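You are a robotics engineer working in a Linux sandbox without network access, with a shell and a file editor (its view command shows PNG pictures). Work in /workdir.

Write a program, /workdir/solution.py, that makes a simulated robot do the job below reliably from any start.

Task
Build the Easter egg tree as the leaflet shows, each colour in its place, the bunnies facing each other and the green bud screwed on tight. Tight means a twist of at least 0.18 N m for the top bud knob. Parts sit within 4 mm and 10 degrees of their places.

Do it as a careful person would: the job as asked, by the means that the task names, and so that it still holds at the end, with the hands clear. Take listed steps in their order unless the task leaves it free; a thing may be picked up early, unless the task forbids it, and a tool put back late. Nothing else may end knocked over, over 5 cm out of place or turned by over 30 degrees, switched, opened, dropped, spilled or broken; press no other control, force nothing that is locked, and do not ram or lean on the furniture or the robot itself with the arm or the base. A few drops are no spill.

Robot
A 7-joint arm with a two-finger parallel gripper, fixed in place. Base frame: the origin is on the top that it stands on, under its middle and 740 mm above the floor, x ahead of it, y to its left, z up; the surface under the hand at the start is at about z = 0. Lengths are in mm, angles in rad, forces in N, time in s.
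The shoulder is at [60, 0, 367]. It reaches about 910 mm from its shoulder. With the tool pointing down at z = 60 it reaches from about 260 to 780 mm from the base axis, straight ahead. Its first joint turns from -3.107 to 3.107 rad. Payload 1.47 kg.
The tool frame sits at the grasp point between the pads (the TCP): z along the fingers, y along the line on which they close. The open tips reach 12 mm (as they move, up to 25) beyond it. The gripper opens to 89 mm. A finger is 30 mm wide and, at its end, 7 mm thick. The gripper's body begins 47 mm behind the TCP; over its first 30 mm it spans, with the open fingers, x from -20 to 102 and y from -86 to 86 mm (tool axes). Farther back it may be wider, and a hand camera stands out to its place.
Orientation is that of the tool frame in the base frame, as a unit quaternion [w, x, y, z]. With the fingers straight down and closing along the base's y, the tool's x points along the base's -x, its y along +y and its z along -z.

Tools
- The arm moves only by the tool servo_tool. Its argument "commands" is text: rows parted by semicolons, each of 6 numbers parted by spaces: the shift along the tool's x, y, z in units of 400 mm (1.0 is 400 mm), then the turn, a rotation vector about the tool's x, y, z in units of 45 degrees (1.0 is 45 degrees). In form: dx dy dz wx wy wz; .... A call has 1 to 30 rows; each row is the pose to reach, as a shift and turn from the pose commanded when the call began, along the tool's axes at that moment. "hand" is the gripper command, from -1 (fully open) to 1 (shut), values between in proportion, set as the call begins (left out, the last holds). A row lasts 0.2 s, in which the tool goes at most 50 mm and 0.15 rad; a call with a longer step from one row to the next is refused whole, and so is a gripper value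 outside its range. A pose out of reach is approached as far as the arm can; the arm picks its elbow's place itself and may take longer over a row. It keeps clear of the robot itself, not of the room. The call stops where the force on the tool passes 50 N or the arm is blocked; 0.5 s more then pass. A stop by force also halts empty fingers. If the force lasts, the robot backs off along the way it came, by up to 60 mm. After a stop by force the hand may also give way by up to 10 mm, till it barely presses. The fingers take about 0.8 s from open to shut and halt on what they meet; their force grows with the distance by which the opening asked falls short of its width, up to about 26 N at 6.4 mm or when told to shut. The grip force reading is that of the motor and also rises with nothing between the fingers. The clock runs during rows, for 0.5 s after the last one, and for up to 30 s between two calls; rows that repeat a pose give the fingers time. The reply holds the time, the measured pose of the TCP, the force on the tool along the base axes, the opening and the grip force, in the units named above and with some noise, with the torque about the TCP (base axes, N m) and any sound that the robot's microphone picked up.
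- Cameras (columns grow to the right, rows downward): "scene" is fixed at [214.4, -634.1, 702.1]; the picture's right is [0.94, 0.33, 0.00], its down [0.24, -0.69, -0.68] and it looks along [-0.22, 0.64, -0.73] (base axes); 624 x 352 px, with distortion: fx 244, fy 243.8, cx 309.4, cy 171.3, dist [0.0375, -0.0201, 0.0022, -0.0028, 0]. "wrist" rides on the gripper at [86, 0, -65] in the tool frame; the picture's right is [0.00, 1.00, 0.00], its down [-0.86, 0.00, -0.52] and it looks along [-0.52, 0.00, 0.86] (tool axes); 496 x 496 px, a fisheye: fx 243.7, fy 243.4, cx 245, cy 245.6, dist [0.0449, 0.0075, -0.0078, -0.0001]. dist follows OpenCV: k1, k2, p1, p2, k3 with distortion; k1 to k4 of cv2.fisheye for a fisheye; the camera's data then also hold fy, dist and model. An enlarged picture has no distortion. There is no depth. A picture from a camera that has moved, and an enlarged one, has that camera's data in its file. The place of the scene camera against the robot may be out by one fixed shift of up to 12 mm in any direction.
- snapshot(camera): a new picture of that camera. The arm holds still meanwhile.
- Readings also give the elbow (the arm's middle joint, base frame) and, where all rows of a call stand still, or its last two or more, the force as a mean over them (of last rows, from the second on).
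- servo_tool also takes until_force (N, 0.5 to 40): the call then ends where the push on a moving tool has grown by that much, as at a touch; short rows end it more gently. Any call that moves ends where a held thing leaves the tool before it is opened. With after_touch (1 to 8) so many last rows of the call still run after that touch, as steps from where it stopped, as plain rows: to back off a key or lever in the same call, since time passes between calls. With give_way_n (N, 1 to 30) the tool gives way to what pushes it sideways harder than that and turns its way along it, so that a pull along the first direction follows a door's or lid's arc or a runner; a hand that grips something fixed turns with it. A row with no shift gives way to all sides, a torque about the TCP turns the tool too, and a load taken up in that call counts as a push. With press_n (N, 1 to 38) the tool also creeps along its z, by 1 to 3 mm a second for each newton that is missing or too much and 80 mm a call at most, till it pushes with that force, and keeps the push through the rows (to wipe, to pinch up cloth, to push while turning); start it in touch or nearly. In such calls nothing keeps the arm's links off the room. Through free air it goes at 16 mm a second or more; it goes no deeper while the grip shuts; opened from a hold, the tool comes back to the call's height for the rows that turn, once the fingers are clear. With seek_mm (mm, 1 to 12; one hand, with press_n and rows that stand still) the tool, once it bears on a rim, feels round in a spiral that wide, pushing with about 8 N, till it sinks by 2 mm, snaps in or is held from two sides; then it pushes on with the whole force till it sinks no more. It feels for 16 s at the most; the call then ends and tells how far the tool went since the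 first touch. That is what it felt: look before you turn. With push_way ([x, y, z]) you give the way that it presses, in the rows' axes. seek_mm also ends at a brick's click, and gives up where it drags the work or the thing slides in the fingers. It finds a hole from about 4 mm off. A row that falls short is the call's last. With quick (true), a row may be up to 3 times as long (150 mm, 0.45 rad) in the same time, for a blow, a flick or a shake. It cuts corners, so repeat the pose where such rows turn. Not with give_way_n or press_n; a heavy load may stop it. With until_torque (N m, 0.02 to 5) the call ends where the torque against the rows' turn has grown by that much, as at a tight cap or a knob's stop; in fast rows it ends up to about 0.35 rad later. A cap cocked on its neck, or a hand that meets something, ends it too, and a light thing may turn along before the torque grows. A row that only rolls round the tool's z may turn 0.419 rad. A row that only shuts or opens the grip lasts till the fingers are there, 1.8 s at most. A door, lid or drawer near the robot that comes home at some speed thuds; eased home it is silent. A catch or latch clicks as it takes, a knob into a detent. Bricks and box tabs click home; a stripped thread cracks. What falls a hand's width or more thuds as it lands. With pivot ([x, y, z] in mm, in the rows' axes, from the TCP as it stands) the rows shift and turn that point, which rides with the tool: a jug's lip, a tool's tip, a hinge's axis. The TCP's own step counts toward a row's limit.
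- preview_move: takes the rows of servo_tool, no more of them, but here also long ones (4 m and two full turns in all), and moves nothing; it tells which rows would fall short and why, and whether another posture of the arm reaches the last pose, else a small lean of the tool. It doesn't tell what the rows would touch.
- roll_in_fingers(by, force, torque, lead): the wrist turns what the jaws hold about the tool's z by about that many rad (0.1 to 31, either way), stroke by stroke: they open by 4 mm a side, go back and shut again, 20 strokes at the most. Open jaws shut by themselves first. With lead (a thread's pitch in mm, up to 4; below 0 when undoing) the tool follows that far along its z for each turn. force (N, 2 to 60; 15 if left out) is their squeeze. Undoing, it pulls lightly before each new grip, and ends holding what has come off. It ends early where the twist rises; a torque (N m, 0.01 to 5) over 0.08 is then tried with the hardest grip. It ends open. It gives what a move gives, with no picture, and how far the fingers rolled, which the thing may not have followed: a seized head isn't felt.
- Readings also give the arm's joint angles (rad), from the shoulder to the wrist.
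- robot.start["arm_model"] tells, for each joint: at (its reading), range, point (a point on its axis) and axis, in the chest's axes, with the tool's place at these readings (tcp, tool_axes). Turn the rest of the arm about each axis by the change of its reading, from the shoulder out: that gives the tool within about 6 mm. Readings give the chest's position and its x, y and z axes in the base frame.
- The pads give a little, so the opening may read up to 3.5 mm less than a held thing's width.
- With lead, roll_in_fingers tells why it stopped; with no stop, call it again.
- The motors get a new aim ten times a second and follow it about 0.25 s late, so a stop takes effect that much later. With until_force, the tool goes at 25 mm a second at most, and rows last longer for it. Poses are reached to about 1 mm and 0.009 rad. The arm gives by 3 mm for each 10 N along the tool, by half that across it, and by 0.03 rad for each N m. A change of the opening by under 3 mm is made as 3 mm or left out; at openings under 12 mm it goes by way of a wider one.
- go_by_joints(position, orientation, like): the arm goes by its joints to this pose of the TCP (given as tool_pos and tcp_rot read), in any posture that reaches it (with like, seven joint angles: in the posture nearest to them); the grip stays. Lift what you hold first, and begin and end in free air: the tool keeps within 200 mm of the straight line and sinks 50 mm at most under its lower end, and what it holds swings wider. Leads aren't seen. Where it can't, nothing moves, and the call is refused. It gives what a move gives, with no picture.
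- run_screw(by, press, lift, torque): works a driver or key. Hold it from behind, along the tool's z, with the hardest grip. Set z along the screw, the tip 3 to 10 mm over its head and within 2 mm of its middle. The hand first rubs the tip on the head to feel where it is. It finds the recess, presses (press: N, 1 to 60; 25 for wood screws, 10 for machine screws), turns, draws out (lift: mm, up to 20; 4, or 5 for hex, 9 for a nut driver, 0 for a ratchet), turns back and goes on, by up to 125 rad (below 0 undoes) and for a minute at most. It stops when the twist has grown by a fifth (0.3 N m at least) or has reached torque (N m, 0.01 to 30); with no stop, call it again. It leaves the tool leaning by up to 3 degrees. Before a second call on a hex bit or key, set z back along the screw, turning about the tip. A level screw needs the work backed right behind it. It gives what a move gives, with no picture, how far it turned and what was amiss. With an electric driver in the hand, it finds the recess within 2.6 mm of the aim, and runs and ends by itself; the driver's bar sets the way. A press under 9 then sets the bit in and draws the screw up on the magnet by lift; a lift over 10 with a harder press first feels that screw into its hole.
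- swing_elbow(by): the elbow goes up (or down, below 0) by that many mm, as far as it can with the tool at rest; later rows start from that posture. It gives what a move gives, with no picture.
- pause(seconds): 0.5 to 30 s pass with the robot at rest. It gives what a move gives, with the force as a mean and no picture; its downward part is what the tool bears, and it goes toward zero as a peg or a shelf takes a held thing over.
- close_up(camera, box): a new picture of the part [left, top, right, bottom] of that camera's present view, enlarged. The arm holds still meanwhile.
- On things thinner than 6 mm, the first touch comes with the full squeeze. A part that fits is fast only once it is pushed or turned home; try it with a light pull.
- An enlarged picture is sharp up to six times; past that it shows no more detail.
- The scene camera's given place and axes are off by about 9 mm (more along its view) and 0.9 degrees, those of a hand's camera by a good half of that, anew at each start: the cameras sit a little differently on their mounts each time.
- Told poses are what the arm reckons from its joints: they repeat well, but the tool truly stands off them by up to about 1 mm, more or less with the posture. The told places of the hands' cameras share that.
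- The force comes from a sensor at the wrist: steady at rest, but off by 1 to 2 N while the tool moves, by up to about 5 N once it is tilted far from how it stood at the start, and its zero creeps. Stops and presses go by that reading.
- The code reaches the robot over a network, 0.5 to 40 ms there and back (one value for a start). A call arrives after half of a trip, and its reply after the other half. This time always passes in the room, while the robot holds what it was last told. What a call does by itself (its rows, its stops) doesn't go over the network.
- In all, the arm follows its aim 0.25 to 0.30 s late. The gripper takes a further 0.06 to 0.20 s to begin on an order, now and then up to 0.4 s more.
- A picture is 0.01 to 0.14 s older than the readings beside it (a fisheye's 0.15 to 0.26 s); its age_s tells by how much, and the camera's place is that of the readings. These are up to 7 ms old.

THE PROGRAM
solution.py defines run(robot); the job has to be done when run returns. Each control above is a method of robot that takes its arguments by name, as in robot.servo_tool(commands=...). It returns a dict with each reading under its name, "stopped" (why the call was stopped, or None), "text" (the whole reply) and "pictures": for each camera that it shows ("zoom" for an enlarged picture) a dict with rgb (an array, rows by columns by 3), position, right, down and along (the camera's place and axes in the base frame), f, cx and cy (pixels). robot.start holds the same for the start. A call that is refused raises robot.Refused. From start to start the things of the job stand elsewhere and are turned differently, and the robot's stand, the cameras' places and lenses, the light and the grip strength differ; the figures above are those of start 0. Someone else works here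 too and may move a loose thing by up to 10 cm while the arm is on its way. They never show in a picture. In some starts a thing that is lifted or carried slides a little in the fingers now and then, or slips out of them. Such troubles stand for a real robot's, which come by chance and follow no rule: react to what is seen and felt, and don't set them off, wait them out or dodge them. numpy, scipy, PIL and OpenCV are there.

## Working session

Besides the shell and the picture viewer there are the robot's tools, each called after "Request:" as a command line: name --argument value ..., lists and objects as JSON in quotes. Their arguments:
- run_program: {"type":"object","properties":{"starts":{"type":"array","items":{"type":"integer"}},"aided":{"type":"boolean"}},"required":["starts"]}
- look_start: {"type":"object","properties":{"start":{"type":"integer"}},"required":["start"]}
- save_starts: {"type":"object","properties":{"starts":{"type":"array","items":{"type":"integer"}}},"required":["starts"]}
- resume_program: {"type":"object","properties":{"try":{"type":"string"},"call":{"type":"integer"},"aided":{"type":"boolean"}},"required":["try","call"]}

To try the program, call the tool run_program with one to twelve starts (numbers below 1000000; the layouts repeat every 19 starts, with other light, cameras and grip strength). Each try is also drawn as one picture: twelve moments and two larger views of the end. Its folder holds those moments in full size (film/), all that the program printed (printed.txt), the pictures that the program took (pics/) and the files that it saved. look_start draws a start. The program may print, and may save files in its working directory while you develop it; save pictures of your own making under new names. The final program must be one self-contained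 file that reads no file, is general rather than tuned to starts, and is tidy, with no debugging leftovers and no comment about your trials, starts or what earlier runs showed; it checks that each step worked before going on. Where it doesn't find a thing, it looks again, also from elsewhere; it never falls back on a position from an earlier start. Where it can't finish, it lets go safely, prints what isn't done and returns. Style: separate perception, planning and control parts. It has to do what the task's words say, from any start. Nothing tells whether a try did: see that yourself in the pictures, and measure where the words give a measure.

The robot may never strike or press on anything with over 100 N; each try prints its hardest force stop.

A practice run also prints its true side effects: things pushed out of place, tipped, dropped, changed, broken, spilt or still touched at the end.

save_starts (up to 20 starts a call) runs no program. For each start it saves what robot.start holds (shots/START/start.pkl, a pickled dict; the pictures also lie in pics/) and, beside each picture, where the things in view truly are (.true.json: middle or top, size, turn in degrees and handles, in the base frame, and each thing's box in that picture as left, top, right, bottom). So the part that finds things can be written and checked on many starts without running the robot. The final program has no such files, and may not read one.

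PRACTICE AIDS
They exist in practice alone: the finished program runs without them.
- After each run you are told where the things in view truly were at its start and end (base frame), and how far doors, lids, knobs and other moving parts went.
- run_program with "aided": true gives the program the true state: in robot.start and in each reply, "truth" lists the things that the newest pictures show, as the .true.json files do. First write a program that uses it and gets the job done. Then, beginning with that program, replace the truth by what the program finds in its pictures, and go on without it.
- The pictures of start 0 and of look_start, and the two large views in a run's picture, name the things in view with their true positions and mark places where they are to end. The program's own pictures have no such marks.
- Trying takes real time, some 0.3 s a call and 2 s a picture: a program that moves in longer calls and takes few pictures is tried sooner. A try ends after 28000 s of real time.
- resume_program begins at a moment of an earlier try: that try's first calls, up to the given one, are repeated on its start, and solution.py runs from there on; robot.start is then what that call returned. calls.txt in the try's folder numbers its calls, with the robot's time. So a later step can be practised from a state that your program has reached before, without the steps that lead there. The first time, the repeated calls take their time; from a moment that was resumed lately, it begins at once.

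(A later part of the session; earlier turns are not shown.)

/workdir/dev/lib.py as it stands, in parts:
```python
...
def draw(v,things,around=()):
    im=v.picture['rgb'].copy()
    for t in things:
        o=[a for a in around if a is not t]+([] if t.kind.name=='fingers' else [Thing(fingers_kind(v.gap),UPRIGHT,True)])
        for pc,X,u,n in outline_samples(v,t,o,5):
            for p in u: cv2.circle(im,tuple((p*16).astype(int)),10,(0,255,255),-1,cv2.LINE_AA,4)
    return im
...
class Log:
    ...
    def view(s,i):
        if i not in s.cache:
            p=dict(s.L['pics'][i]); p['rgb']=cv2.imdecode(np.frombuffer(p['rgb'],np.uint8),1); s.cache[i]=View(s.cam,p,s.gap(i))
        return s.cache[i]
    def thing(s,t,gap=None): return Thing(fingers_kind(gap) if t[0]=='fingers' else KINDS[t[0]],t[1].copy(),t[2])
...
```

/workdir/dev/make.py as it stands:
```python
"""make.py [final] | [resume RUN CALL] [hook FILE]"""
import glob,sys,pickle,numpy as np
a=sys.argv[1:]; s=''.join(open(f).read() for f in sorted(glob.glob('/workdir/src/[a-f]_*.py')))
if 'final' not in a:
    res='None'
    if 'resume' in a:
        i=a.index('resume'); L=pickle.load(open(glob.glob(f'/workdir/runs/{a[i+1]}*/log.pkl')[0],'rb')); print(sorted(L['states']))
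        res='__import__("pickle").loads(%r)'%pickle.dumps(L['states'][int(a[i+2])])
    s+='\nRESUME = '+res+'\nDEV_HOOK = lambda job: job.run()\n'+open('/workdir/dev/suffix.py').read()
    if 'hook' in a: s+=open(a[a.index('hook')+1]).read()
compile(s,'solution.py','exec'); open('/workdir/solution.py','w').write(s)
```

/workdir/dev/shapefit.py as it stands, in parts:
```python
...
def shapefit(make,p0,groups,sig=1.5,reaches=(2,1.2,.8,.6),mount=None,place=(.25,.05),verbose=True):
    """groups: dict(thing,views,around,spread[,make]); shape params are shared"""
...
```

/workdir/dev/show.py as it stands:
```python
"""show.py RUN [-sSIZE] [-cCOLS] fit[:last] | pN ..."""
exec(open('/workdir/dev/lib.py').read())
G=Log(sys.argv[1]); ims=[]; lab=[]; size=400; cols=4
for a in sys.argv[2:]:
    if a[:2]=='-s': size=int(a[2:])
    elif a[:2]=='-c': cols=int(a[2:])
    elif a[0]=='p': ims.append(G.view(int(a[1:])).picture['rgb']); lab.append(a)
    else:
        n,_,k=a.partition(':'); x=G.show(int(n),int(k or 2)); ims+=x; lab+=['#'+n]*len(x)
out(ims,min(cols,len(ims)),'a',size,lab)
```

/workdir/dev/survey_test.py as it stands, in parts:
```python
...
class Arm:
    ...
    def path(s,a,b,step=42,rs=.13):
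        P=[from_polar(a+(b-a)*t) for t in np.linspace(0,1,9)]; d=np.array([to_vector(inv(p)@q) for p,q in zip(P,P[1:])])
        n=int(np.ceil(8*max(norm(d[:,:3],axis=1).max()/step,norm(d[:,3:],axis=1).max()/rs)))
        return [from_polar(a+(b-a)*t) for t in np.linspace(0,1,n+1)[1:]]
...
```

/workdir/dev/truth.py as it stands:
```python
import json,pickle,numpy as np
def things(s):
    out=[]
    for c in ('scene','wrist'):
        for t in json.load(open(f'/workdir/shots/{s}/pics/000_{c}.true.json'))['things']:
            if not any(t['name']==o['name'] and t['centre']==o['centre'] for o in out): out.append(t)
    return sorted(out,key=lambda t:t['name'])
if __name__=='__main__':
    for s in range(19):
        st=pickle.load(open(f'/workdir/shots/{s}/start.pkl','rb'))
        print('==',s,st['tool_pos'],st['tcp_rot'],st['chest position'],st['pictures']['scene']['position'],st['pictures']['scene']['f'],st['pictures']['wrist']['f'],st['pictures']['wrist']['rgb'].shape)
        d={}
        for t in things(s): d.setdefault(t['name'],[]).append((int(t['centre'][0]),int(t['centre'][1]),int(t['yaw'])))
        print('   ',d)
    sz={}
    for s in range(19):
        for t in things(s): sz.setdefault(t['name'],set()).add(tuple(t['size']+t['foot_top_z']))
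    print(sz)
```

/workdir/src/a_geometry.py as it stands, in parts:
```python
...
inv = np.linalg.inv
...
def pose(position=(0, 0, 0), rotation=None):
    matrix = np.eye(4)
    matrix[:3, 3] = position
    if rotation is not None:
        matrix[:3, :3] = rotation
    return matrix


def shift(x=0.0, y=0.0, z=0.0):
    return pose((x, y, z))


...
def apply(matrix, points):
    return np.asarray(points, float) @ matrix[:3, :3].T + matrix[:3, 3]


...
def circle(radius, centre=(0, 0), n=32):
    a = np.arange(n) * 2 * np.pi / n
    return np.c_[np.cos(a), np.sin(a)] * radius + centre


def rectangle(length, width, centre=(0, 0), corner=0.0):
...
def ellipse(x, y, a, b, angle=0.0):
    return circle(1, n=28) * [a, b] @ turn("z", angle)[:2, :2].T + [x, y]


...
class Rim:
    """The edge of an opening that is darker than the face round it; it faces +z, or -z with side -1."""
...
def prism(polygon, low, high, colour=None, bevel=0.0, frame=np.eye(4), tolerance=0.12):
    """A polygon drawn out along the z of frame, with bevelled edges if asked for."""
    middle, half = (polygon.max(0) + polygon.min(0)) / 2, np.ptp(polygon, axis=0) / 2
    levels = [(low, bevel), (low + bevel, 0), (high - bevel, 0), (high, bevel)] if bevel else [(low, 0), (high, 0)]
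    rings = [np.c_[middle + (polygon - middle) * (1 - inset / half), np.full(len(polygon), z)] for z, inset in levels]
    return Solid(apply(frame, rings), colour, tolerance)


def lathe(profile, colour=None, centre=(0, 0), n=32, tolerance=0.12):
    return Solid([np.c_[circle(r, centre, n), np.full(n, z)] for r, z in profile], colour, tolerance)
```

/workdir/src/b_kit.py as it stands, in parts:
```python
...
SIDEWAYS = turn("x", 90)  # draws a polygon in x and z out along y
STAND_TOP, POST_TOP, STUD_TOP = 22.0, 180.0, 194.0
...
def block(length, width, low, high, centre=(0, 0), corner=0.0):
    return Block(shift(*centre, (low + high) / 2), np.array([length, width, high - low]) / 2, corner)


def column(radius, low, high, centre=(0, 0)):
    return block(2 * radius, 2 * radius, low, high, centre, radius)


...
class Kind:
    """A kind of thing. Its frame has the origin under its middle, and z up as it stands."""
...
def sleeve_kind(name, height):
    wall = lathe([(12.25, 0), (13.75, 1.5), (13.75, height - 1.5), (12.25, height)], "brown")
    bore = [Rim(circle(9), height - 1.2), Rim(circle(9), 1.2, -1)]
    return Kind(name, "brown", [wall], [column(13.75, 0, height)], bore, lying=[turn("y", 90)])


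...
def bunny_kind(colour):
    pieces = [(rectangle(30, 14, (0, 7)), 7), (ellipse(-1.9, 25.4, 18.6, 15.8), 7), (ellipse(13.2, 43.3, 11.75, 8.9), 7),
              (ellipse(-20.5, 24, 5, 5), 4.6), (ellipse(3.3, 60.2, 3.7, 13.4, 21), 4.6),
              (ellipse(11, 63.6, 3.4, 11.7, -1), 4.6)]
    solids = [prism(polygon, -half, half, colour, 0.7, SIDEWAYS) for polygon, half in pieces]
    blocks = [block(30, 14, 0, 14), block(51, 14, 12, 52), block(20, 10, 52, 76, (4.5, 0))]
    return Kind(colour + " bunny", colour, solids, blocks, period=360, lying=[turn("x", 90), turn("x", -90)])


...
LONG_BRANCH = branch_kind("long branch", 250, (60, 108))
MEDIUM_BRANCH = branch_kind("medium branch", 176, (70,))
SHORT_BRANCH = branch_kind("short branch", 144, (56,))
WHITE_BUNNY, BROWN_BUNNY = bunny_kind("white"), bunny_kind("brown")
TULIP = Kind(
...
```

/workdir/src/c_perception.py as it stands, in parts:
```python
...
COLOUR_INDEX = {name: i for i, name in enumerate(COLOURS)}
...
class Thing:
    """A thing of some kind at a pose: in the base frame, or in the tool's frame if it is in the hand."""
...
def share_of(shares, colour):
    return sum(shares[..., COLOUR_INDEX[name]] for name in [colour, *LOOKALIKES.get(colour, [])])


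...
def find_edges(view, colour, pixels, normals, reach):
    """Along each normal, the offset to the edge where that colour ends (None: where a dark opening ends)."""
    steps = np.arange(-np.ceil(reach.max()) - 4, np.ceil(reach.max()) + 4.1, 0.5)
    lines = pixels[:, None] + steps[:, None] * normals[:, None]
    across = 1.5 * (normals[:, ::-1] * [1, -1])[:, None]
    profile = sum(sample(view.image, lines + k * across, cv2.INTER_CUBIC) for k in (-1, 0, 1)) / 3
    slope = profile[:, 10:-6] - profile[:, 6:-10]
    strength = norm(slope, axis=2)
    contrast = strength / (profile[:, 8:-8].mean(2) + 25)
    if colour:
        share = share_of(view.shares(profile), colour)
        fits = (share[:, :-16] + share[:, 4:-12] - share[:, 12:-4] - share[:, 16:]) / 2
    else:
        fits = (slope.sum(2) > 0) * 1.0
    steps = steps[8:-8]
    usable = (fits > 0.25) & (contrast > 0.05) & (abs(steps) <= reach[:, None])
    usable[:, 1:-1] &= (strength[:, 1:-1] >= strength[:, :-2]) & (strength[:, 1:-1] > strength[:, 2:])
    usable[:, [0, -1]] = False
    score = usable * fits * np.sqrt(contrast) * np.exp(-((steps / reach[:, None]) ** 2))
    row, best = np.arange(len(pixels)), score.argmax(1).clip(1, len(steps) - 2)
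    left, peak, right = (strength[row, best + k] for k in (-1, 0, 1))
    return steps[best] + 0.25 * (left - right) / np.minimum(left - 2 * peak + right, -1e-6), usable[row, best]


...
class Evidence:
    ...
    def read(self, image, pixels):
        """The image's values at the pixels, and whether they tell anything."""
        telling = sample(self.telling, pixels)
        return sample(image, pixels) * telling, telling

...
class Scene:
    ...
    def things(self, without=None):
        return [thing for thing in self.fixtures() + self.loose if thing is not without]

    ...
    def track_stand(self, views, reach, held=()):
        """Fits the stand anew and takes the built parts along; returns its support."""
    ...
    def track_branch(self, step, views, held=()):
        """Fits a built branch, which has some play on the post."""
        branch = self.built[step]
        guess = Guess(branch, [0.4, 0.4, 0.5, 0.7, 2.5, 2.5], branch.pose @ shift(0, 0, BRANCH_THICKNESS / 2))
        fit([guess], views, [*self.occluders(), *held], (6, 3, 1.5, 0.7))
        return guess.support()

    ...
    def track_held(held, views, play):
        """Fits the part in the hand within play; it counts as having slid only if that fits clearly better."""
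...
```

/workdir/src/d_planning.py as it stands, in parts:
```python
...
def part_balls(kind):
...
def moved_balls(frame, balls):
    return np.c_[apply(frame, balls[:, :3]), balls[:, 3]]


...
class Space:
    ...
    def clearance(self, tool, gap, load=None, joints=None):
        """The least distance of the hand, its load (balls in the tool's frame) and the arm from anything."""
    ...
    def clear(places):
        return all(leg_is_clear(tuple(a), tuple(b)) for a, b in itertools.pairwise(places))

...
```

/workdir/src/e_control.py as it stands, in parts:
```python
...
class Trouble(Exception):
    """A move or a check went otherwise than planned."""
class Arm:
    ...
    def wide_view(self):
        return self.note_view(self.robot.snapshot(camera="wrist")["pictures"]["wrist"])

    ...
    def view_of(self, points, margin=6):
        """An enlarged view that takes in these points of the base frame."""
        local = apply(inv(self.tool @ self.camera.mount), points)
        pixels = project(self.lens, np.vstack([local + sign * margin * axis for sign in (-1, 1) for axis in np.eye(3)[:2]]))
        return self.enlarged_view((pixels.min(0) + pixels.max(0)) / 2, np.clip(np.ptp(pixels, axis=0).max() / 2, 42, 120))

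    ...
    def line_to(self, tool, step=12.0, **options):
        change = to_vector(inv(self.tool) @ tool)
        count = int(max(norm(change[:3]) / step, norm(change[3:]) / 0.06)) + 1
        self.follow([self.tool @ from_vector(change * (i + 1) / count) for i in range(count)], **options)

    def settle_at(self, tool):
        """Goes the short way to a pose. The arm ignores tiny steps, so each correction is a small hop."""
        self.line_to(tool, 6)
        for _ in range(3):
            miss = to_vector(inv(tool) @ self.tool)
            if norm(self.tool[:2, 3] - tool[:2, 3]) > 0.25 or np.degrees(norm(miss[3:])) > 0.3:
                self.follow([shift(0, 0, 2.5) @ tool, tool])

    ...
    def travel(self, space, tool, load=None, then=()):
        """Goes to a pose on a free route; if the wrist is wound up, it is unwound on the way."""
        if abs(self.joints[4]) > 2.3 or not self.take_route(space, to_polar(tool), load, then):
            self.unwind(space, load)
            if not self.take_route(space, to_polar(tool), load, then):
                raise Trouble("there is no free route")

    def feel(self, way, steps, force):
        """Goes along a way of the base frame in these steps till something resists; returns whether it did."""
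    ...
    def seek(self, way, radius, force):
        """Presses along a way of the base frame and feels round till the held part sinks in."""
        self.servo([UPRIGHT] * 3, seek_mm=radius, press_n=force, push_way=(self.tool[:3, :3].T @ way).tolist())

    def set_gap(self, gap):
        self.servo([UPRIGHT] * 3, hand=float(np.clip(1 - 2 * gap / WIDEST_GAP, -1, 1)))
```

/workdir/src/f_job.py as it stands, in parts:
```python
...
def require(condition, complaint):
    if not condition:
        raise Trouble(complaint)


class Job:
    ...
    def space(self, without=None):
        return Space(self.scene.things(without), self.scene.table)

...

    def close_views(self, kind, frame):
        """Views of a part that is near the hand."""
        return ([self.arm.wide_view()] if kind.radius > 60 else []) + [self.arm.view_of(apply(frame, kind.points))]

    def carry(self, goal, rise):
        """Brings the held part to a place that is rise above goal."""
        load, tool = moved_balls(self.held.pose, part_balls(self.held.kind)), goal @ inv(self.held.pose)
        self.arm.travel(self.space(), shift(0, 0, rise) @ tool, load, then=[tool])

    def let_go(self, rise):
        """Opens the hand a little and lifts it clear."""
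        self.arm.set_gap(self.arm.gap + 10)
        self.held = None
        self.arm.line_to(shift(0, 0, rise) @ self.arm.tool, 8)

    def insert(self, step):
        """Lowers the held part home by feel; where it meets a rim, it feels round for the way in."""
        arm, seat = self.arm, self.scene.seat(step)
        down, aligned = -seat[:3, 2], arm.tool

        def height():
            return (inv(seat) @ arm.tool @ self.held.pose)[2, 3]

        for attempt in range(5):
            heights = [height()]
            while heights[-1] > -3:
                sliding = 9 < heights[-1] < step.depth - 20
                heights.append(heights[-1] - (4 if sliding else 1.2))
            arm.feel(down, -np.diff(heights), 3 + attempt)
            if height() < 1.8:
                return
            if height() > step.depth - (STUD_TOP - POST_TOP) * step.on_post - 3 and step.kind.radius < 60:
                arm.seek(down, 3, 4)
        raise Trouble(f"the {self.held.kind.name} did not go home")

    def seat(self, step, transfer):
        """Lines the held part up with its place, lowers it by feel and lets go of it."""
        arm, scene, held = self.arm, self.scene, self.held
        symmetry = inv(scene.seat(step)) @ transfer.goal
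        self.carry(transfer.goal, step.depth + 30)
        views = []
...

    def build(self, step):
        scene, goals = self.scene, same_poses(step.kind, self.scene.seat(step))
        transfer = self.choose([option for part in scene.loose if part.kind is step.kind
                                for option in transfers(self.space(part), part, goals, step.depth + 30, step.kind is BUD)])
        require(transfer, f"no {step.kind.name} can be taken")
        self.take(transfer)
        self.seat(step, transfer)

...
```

View /workdir/tmp/a.png

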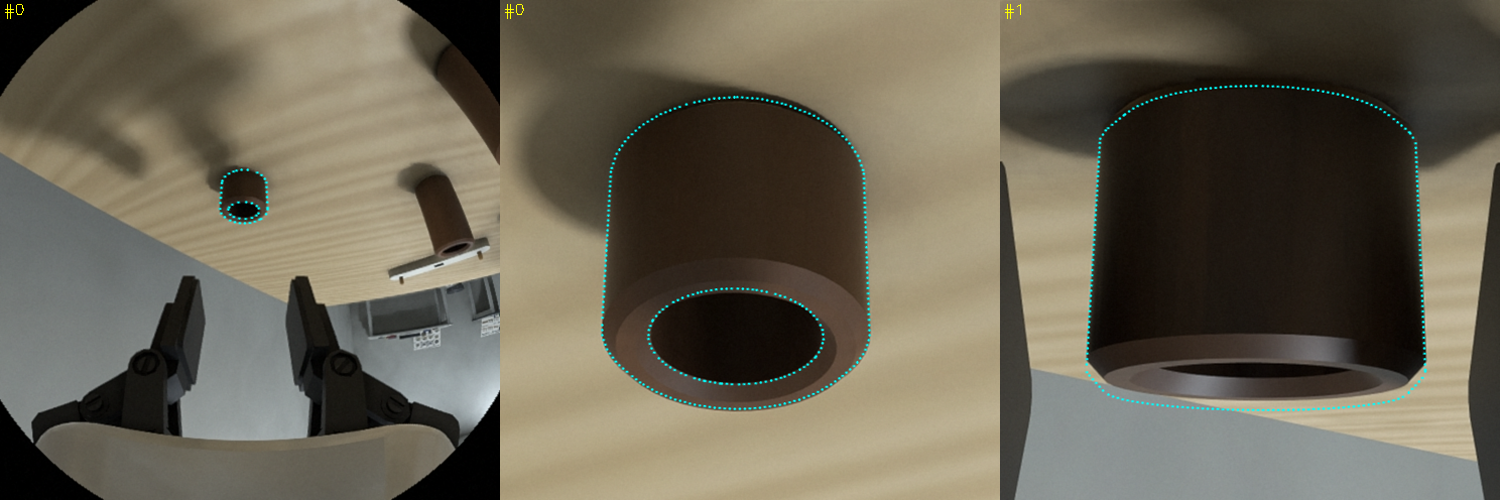

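```bash
cd /workdir; python3 - <<'E'
import re
p='src/c_perception.py'; s=open(p).read()
old=s[s.index("    if colour:\n        share = share_of(view.shares(profile), colour)"):s.index("    row, best = np.arange(len(pixels))")]
new='''    if colour:
        shares = view.shares(profile)
        own = share_of(shares, colour) + (colour == "brown") * shares[..., COLOUR_INDEX["dark"]]
        fits = np.max([(share[:, :-16] + share[:, 4:-12] - share[:, 12:-4] - share[:, 16:]) / 2
                       for share in (own, -0.7 * shares[..., COLOUR_INDEX["wood"]])], 0)
        fits = np.maximum(fits, 0.3 * (contrast > 0.2))
    else:
        fits = (slope.sum(2) > 0) * 1.0
    steps = steps[8:-8]
    usable = (fits > 0.25) & (contrast > 0.05) & (abs(steps) <= reach[:, None])
    usable[:, 1:-1] &= (strength[:, 1:-1] >= strength[:, :-2]) & (strength[:, 1:-1] > strength[:, 2:])
    usable[:, [0, -1]] = False
    score = usable * fits * np.sqrt(contrast) * np.exp(-((steps / reach[:, None]) ** 2))
'''
s=s.replace(old,new); open(p,'w').write(s)
E
cat > tmp/sf.py <<'E'
exec(open('/workdir/dev/shapefit.py').read())
G=Log('021'); f=G.fits[1]; G.cam.error=f['error']
def mk(P):
    wall=lathe([(P['r']-P['c'],0),(P['r'],P['ch']),(P['r'],P['h']-P['ch']),(P['r']-P['c'],P['h'])],'brown')
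    return Kind('short sleeve','brown',[wall],[],[Rim(circle(P['ri']),P['h']-P['d'])])
t=G.thing(f['guesses'][0]['thing']); V=[G.view(i) for i,_ in f['views']]
shapefit(mk,dict(r=13.75,c=1.5,ch=1.5,h=22,ri=9,d=1.2),[dict(thing=t,views=V,spread=[2,2,1,.3,.3,.01])],place=(.15,.03))
print(t.pose[:3,3]); out([draw(v,[t]) for v in V[1:]],2,'a',700)
E
python3 tmp/sf.py; python3 - <<'E'
import sys; sys.path.insert(0,'/workdir/dev')
from truth import things
for t in things(0): print({k:v for k,v in t.items()})
E
```

```text
r 14.10±0.05, c 1.47±0.09, ch 1.51±0.09, h 22.32±0.15, ri 8.95±0.05, d 1.42±0.09 | med 0.044 support 0.86
[342.89 615.72  -0.73]
{'name': 'long branch', 'centre': [332.0, 307.0, 12.0], 'size': [250.0, 28.0, 23.0], 'yaw': 5.0, 'tilt': 0, 'foot_top_z': [0.0, 23.0], 'box': [382, 126, 443, 139]}
{'name': 'long trunk sleeve', 'centre': [286.0, 494.0, 25.0], 'size': [28.0, 27.0, 50.0], 'yaw': -123.0, 'tilt': 0, 'foot_top_z': [0.0, 50.0], 'box': [402, 98, 410, 109]}
{'name': 'long trunk sleeve', 'centre': [378.0, 484.0, 25.0], 'size': [28.0, 27.0, 50.0], 'yaw': 126.0, 'tilt': 0, 'foot_top_z': [0.0, 50.0], 'box': [421, 103, 431, 115]}
{'name': 'medium branch', 'centre': [355.0, 400.0, 12.0], 'size': [176.0, 28.0, 23.0], 'yaw': -178.0, 'tilt': 0, 'foot_top_z': [0.0, 23.0], 'box': [398, 115, 439, 127]}
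{'name': 'painted egg', 'centre': [445.0, -327.0, 21.0], 'size': [32.0, 32.0, 41.0], 'yaw': 27.0, 'tilt': 0, 'foot_top_z': [0.0, 41.0], 'box': [431, 276, 446, 291]}
{'name': 'painted egg', 'centre': [506.0, -86.0, 21.0], 'size': [32.0, 32.0, 41.0], 'yaw': -3.0, 'tilt': 0, 'foot_top_z': [0.0, 41.0], 'box': [453, 209, 466, 221]}
{'name': 'painted egg', 'centre': [329.0, -144.0, 21.0], 'size': [32.0, 32.0, 41.0], 'yaw': -179.0, 'tilt': 0, 'foot_top_z': [0.0, 41.0], 'box': [394, 208, 405, 219]}
{'name': 'painted egg', 'centre': [279.0, -253.0, 21.0], 'size': [32.0, 32.0, 41.0], 'yaw': 52.0, 'tilt': 0, 'foot_top_z': [0.0, 41.0], 'box': [373, 232, 385, 245]}
{'name': 'painted egg', 'centre': [197.0, -247.0, 21.0], 'size': [32.0, 32.0, 41.0], 'yaw': -25.0, 'tilt': 0, 'foot_top_z': [0.0, 41.0], 'box': [347, 221, 358, 233]}
{'name': 'painted egg', 'centre': [413.0, -214.0, 21.0], 'size': [32.0, 32.0, 41.0], 'yaw': 49.0, 'tilt': 0, 'foot_top_z': [0.0, 41.0], 'box': [421, 234, 434, 247]}
{'name': 'painted egg', 'centre': [432.0, -38.0, 21.0], 'size': [32.0, 32.0, 41.0], 'yaw': 165.0, 'tilt': 0, 'foot_top_z': [0.0, 41.0], 'box': [429, 191, 441, 203]}
{'name': 'painted egg', 'centre': [62.0, -292.0, 21.0], 'size': [32.0, 32.0, 41.0], 'yaw': 115.0, 'tilt': 0, 'foot_top_z': [0.0, 41.0], 'box': [301, 220, 311, 232]}
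{'name': 'short branch', 'centre': [110.0, 460.0, 12.0], 'size': [144.0, 28.0, 23.0], 'yaw': 112.0, 'tilt': 0, 'foot_top_z': [0.0, 23.0], 'box': [363, 95, 374, 114]}
{'name': 'short trunk sleeve', 'centre': [343.0, 615.0, 11.0], 'size': [28.0, 27.0, 22.0], 'yaw': 166.0, 'tilt': 0, 'foot_top_z': [0.0, 22.0], 'box': [416, 92, 422, 99]}
{'name': 'tree stand', 'centre': [327.0, 129.0, 97.0], 'size': [260.0, 120.0, 194.0], 'yaw': -94.0, 'tilt': 0, 'foot_top_z': [0.0, 194.0], 'box': [385, 120, 430, 187]}
{'name': 'wooden bunny', 'centre': [221.0, -134.0, 38.0], 'size': [51.0, 14.0, 76.0], 'yaw': -65.0, 'tilt': 0, 'foot_top_z': [0.0, 76.0], 'box': [364, 191, 373, 209]}
```

View /workdir/tmp/a.png

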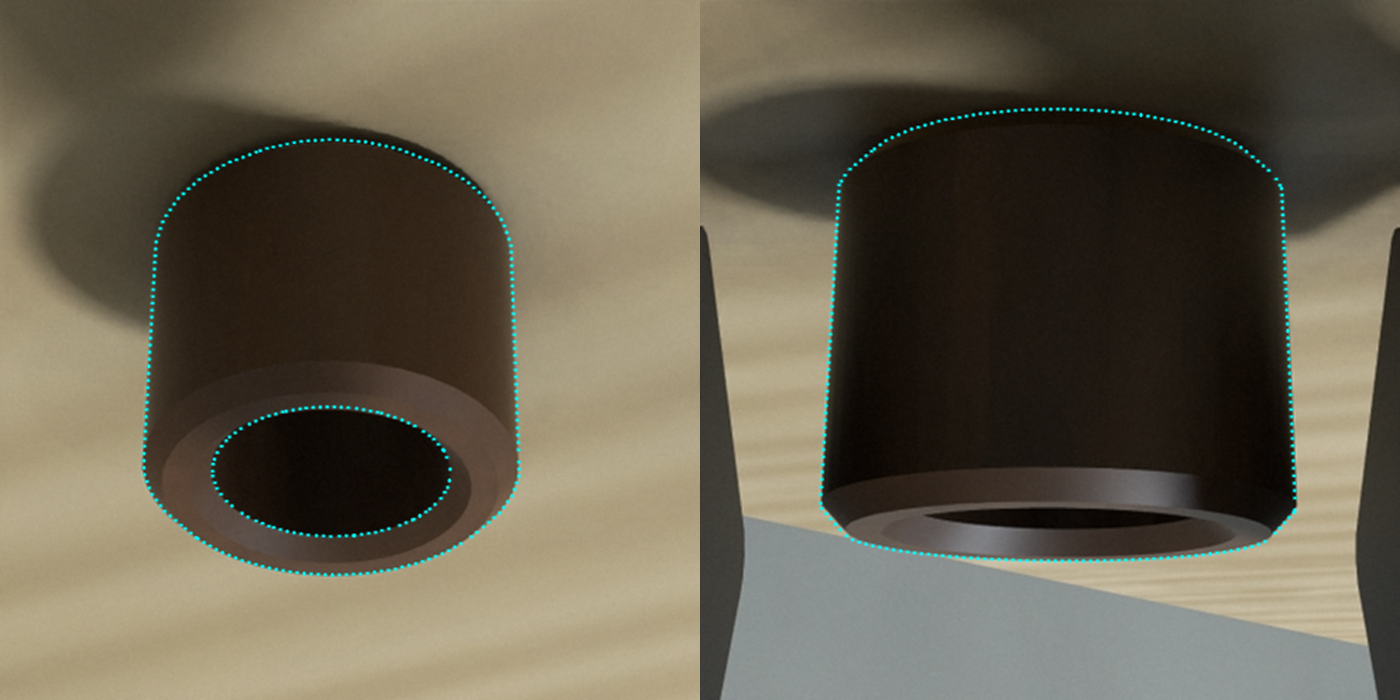

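```bash
cd /workdir; python3 - <<'E'
p='src/b_kit.py'; s=open(p).read()
s=s.replace('''lathe([(12.25, 0), (13.75, 1.5), (13.75, height - 1.5), (12.25, height)], "brown")
    bore = [Rim(circle(9), height - 1.2), Rim(circle(9), 1.2, -1)]
    return Kind(name, "brown", [wall], [column(13.75, 0, height)]''','''lathe([(12.5, 0), (14, 1.5), (14, height - 1.5), (12.5, height)], "brown")
    bore = [Rim(circle(9), height - 1.5), Rim(circle(9), 1.5, -1)]
    return Kind(name, "brown", [wall], [column(14, 0, height)]''')
old=s[s.index("    pieces = [(rectangle(30, 14, (0, 7)), 7)"):s.index("    blocks = [block(30, 14, 0, 14)")]
new='''    pieces = [(rectangle(30, 14, (0, 7)), 7), (ellipse(-1.7, 25.7, 19.1, 16.4), 7), (ellipse(12.4, 42.5, 12.5, 9.4), 7),
              (ellipse(-20.25, 19.9, 5.4, 5.4), 4.75), (ellipse(3.25, 60.5, 3.8, 13.1, 20), 4.75),
              (ellipse(11.1, 62.7, 3.3, 12.6, -1), 4.75)]
    solids = [prism(polygon, -half, half, colour, 1.1, SIDEWAYS, 0.25) for polygon, half in pieces]
'''
s=s.replace(old,new); open(p,'w').write(s)
p='src/d_planning.py'; s=open(p).read(); s=s.replace('27.5','28'); open(p,'w').write(s)
E
python3 dev/make.py resume 020 78
```

```text
[1, 36, 78, 93]
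```

Request:
resume_program --try "020_start0" --call 222

```text
start 0: the program ran to its end; ended at 355 s after 67 calls; force stops 0; side effects: et branch0 is still touched; picture: runs/022_start0/film.png
truly, at the start (base frame, mm): tree stand middle [327.0, 129.0, 97.0], turned -94.0 degrees; short trunk sleeve middle [343.0, 615.0, 11.0], turned 166.0 degrees; long branch middle [332.0, 307.0, 12.0], turned 5.0 degrees; painted egg middle [445.0, -327.0, 21.0], turned 27.0 degrees; painted egg middle [506.0, -86.0, 21.0], turned -3.0 degrees; painted egg middle [329.0, -144.0, 21.0], turned -179.0 degrees; painted egg middle [279.0, -253.0, 21.0], turned 52.0 degrees; long trunk sleeve middle [286.0, 494.0, 25.0], turned -123.0 degrees; medium branch middle [355.0, 400.0, 12.0], turned -178.0 degrees; painted egg middle [197.0, -247.0, 21.0], turned -25.0 degrees; painted egg middle [413.0, -214.0, 21.0], turned 49.0 degrees; long trunk sleeve middle [378.0, 484.0, 25.0], turned 126.0 degrees; short branch middle [110.0, 460.0, 12.0], turned 112.0 degrees; painted egg middle [432.0, -38.0, 21.0], turned 165.0 degrees; painted egg middle [62.0, -292.0, 21.0], turned 115.0 degrees; wooden bunny middle [221.0, -134.0, 38.0], turned -65.0 degrees
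truly, at the end (base frame, mm): tree stand middle [327.0, 129.0, 97.0], turned -94.0 degrees; short trunk sleeve middle [347.0, 128.0, 34.0], turned 177.0 degrees; long branch middle [346.0, 127.0, 236.0], turned 86.0 degrees; painted egg middle [445.0, -327.0, 21.0], turned 27.0 degrees; painted egg middle [506.0, -86.0, 21.0], turned -3.0 degrees; painted egg middle [329.0, -144.0, 21.0], turned -179.0 degrees; painted egg middle [279.0, -253.0, 21.0], turned 52.0 degrees; long trunk sleeve middle [286.0, 494.0, 25.0], turned -123.0 degrees; medium branch middle [355.0, 400.0, 12.0], turned -178.0 degrees; painted egg middle [197.0, -247.0, 21.0], turned -25.0 degrees; painted egg middle [413.0, -214.0, 21.0], turned 49.0 degrees; long trunk sleeve middle [378.0, 484.0, 25.0], turned 126.0 degrees; short branch middle [110.0, 460.0, 12.0], turned 112.0 degrees; painted egg middle [432.0, -38.0, 21.0], turned 165.0 degrees; painted egg middle [62.0, -292.0, 21.0], turned 115.0 degrees; wooden bunny middle [299.0, 222.0, 53.0], turned -94.0 degrees
[67] EXC the stand is not where it was
67 calls 19 pics 33s (robot 30s) ['[67] TROUBLE in build the stand is not where it was']
```

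```bash
cd /workdir; cat runs/022_start0/notes.txt
```

```text
[4] go_by_joints None [355.1  52.  380. ] [0.23, -0.62, -0.04, 2.44, -0.03, 1.32, -1.3] 268.6 chest axes: [[1.0, 0.0, 0.0], [0.0, 1.0, 0.0], [0.0, 0.0, 1.0]]
[6] plan short sleeve  c9.4 hold (0, 0, 15) [ 65 675  31 -95 -35] [ 23 319  53 -42 -35]
[12]  #0 locate short sleeve [ 0.9  1.3 -0.3 -0.1 -0.1 -0. ] s0.91
[18]  #1 locate short sleeve [ 0.   0.1 -0.2 -0.  -0.1 -0. ] s0.90
[21]  #2 track_held short sleeve [-0.1  0.1 -0.4 -0.5 -0.2 -0. ] s0.92
[21]  #3 track_held short sleeve [ 0.2  0.1 -0.5 -0.5 -0.1 -0.1] s0.94
[21] taken gap 27.9
[26]  #4 track_held short sleeve [-0. -0. -0. -0.  0.  0.] s0.97
[26]  #5 track_held short sleeve [ 3.4 -0.1 -1.8  0.2  3.9 -0. ] s0.85
[26]  #6 track_stand stand [-0.1 -0.3 -0.   0.1  0.1 -0.1] s0.95
[32]  #7 track_held short sleeve [-0. -0. -0. -0.  0.  0.] s0.95
[32]  #8 track_held short sleeve [ 3.2 -0.1 -1.7  0.4  4.   0. ] s0.86
[32]  #9 track_stand stand [ 0.  -0.3  0.   0.1  0.   0. ] s0.96
[39] feel True [353.8 125.8  54.3] [-0.2  0.1  1. ]
[39] home [0.  0.9 0.9]
[44] BUILT short sleeve
[48] plan long branch  c8.2 hold (25, 0, 7.5) [ 46 428  29 -41 -25] [ 28 325  75  58 -25]
[53]  #10 locate long branch [-0.5 -0.4  0.3 -0.1  0.1 -0.1] s0.99
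[59]  #11 locate long branch [ 0.5  0.3  0.2 -0.  -0.1 -0. ] s0.98
[63]  #12 track_held long branch [-0.4 -0.1  0.3  0.  -0.1 -0. ] s0.98
[63]  #13 track_held long branch [-0.5 -0.1  0.4  0.  -0.1 -0. ] s0.99
[63] taken gap 27.9
[67]  #14 track_held long branch [-0. -0.  0. -0. -0.  0.] s0.95
[67]  #15 track_held long branch [-0.1 -0.1  0.1  0.2 -0.1 -0. ] s0.95
[67]  #16 track_stand stand [-0. -0.  0. -0.  0.  0.] s0.07
[67] TROUBLE in build the stand is not where it was
[67] EXC the stand is not where it was
```

```bash
cd /workdir; python3 dev/show.py 022 -s450 -c4 5:1 9:2 11:2 15:2 16:1
```

```text
(no output)
```

View /workdir/tmp/a.png

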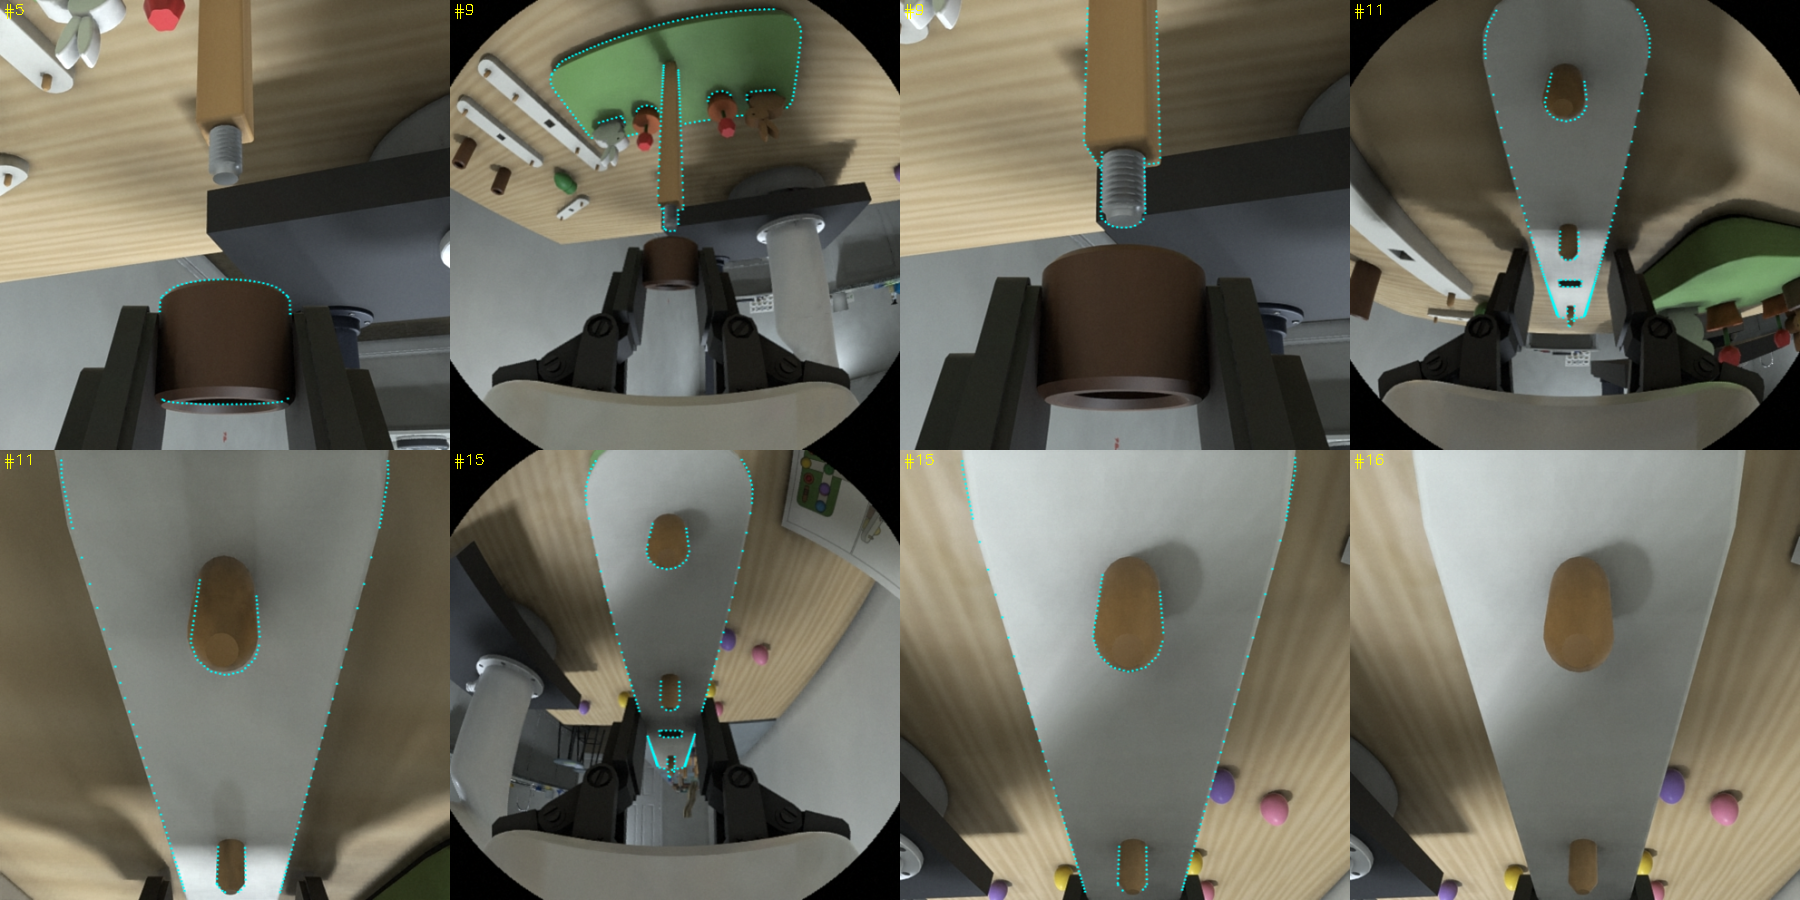

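```bash
cd /workdir; python3 - <<'E'
p='src/f_job.py'; s=open(p).read()
old=s[s.index("    def close_views(self"):s.index("    def build(self, step):")]
new='''    def close_views(self, kind, frame):
        """Views of a part that is near the hand; of a branch, the middle is enlarged."""
        if kind in BRANCHES:
            return [self.arm.wide_view(), self.arm.view_of(apply(frame, kind.points.clip(-22, 22)))]
        return [self.arm.view_of(apply(frame, kind.points))]

    def carry(self, goal, rise):
        """Brings the held part to a place that is rise above goal."""
        tool = goal @ inv(self.held.pose)
        self.arm.travel(self.space(), shift(0, 0, rise) @ tool, self.load(), then=[tool])

    def load(self):
        return moved_balls(self.held.pose, part_balls(self.held.kind)) if self.held else None

    def let_go(self, rise):
        """Opens the hand a little and lifts it clear."""
        self.arm.set_gap(self.arm.gap + 10)
        self.held = None
        self.arm.line_to(shift(0, 0, rise) @ self.arm.tool, 8)

    def line_up(self, step, symmetry):
        """Looks closely at the held part and its place, and brings the one just over the other."""
        arm, scene, held, views = self.arm, self.scene, self.held, []

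        def over(height, aside=0):
            return scene.seat(step) @ shift(0, 0, step.depth + height) @ symmetry @ inv(held.pose) @ shift(0, aside, 0)

        # A branch hides the post from the camera, so the post is looked at from both sides.
        for station in ((15, 45), (15, -45)) if held.kind in BRANCHES else ((30, 0), (9, 0)):
            if not station[1] or self.space().clearance(over(*station), arm.gap, self.load()) > 5:
                arm.line_to(over(*station), 8)
                mouth = apply(scene.seat(step), [(x, y, step.depth + z) for x, y in circle(18, n=6) for z in (-25, 0)])
                part = apply(arm.tool @ held.pose, held.kind.points.clip(-22, [22, 22, 80]))
                views += [arm.wide_view(), arm.view_of(np.r_[mouth, part])]
                require(scene.track_held(held, views[-2:], 0.02) > 0.4, f"the {held.kind.name} has shifted in the hand")
                require(scene.track_stand(views, 2, [held]) > 0.4, "the stand is not where it was")
                if step.support:
                    require(scene.track_branch(step.support, views, [held]) > 0.4, "the branch is not where it was")
        arm.line_to(over(9), 8)
        arm.settle_at(over(3))

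    def insert(self, step):
        """Lowers the held part home by feel; where it meets a rim, it feels round for the way in."""
        arm, seat = self.arm, self.scene.seat(step)
        down, aligned = -seat[:3, 2], arm.tool

        def height():
            return (inv(seat) @ arm.tool @ self.held.pose)[2, 3]

        for attempt in range(5):
            heights = [height()]
            while heights[-1] > -3:
                sliding = 9 < heights[-1] < step.depth - 20
                heights.append(heights[-1] - (4 if sliding else 1.2))
            arm.feel(down, -np.diff(heights), 3 + attempt)
            if height() < 1.8:
                return
            if height() > step.depth - (STUD_TOP - POST_TOP) * step.on_post - 3 and step.kind.radius < 60:
                arm.seek(down, 3, 4)
        raise Trouble(f"the {self.held.kind.name} did not go home")

    def seat(self, step, transfer):
        """Lines the held part up with its place, lowers it by feel and lets go of it."""
        arm, scene, held = self.arm, self.scene, self.held
        self.carry(transfer.goal, step.depth + 30)
        self.line_up(step, inv(scene.seat(step)) @ transfer.goal)
        self.insert(step)
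        placed = Thing(held.kind, arm.tool @ held.pose)
        self.let_go(step.depth + 30 if step.on_post else 45)
        scene.built[step] = Thing(step.kind, scene.seat(step))
        views = [arm.wide_view(), arm.view_of(apply(placed.pose, placed.kind.points))]

'''
s=s.replace(old,new); open(p,'w').write(s)
p='src/b_kit.py'; s=open(p).read()
s=s.replace('''WHITE_BUNNY, BROWN_BUNNY = bunny''','''BRANCHES = (LONG_BRANCH, MEDIUM_BRANCH, SHORT_BRANCH)
WHITE_BUNNY, BROWN_BUNNY = bunny'''); open(p,'w').write(s)
E
python3 dev/make.py resume 022 44
```

```text
[1, 44, 67]
```

Request:
resume_program --try "022_start0" --call 266

```text
start 0: the program ran to its end; ended at 885 s after 413 calls; force stops 0; side effects: none; picture: runs/023_start0/film.png
truly, at the start (base frame, mm): tree stand middle [327.0, 129.0, 97.0], turned -94.0 degrees; short trunk sleeve middle [343.0, 615.0, 11.0], turned 166.0 degrees; long branch middle [332.0, 307.0, 12.0], turned 5.0 degrees; painted egg middle [445.0, -327.0, 21.0], turned 27.0 degrees; painted egg middle [506.0, -86.0, 21.0], turned -3.0 degrees; painted egg middle [329.0, -144.0, 21.0], turned -179.0 degrees; painted egg middle [279.0, -253.0, 21.0], turned 52.0 degrees; long trunk sleeve middle [286.0, 494.0, 25.0], turned -123.0 degrees; medium branch middle [355.0, 400.0, 12.0], turned -178.0 degrees; painted egg middle [197.0, -247.0, 21.0], turned -25.0 degrees; painted egg middle [413.0, -214.0, 21.0], turned 49.0 degrees; long trunk sleeve middle [378.0, 484.0, 25.0], turned 126.0 degrees; short branch middle [110.0, 460.0, 12.0], turned 112.0 degrees; painted egg middle [432.0, -38.0, 21.0], turned 165.0 degrees; painted egg middle [62.0, -292.0, 21.0], turned 115.0 degrees; wooden bunny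 middle [221.0, -134.0, 38.0], turned -65.0 degrees
truly, at the end (base frame, mm): tree stand middle [327.0, 129.0, 97.0], turned -94.0 degrees; long branch middle [347.0, 128.0, 56.0], turned 86.0 degrees; painted egg middle [342.0, 69.0, 77.0], turned 52.0 degrees; painted egg middle [339.0, 19.0, 77.0], turned 147.0 degrees; painted egg middle [354.0, 235.0, 77.0], turned -163.0 degrees; long trunk sleeve middle [346.0, 128.0, 82.0], turned -142.0 degrees; medium branch middle [347.0, 127.0, 118.0], turned 175.0 degrees; painted egg middle [417.0, 122.0, 139.0], turned 31.0 degrees; painted egg middle [277.0, 133.0, 139.0], turned 74.0 degrees; long trunk sleeve middle [347.0, 127.0, 144.0], turned 76.0 degrees; short branch middle [347.0, 127.0, 180.0], turned 86.0 degrees; painted egg middle [432.0, -38.0, 21.0], turned 165.0 degrees; painted egg middle [62.0, -292.0, 21.0], turned 115.0 degrees; wooden bunny middle [299.0, 222.0, 53.0], turned -94.0 degrees; potted wooden tulip middle [296.0, 174.0, 46.0], turned 107.0 degrees; wooden bunny middle [286.0, 42.0, 53.0], turned 86.0 degrees
[413] EXC no bud can be taken
413 calls 117 pics 255s (robot 217s) ['[413] TROUBLE in build no bud can be taken']
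```

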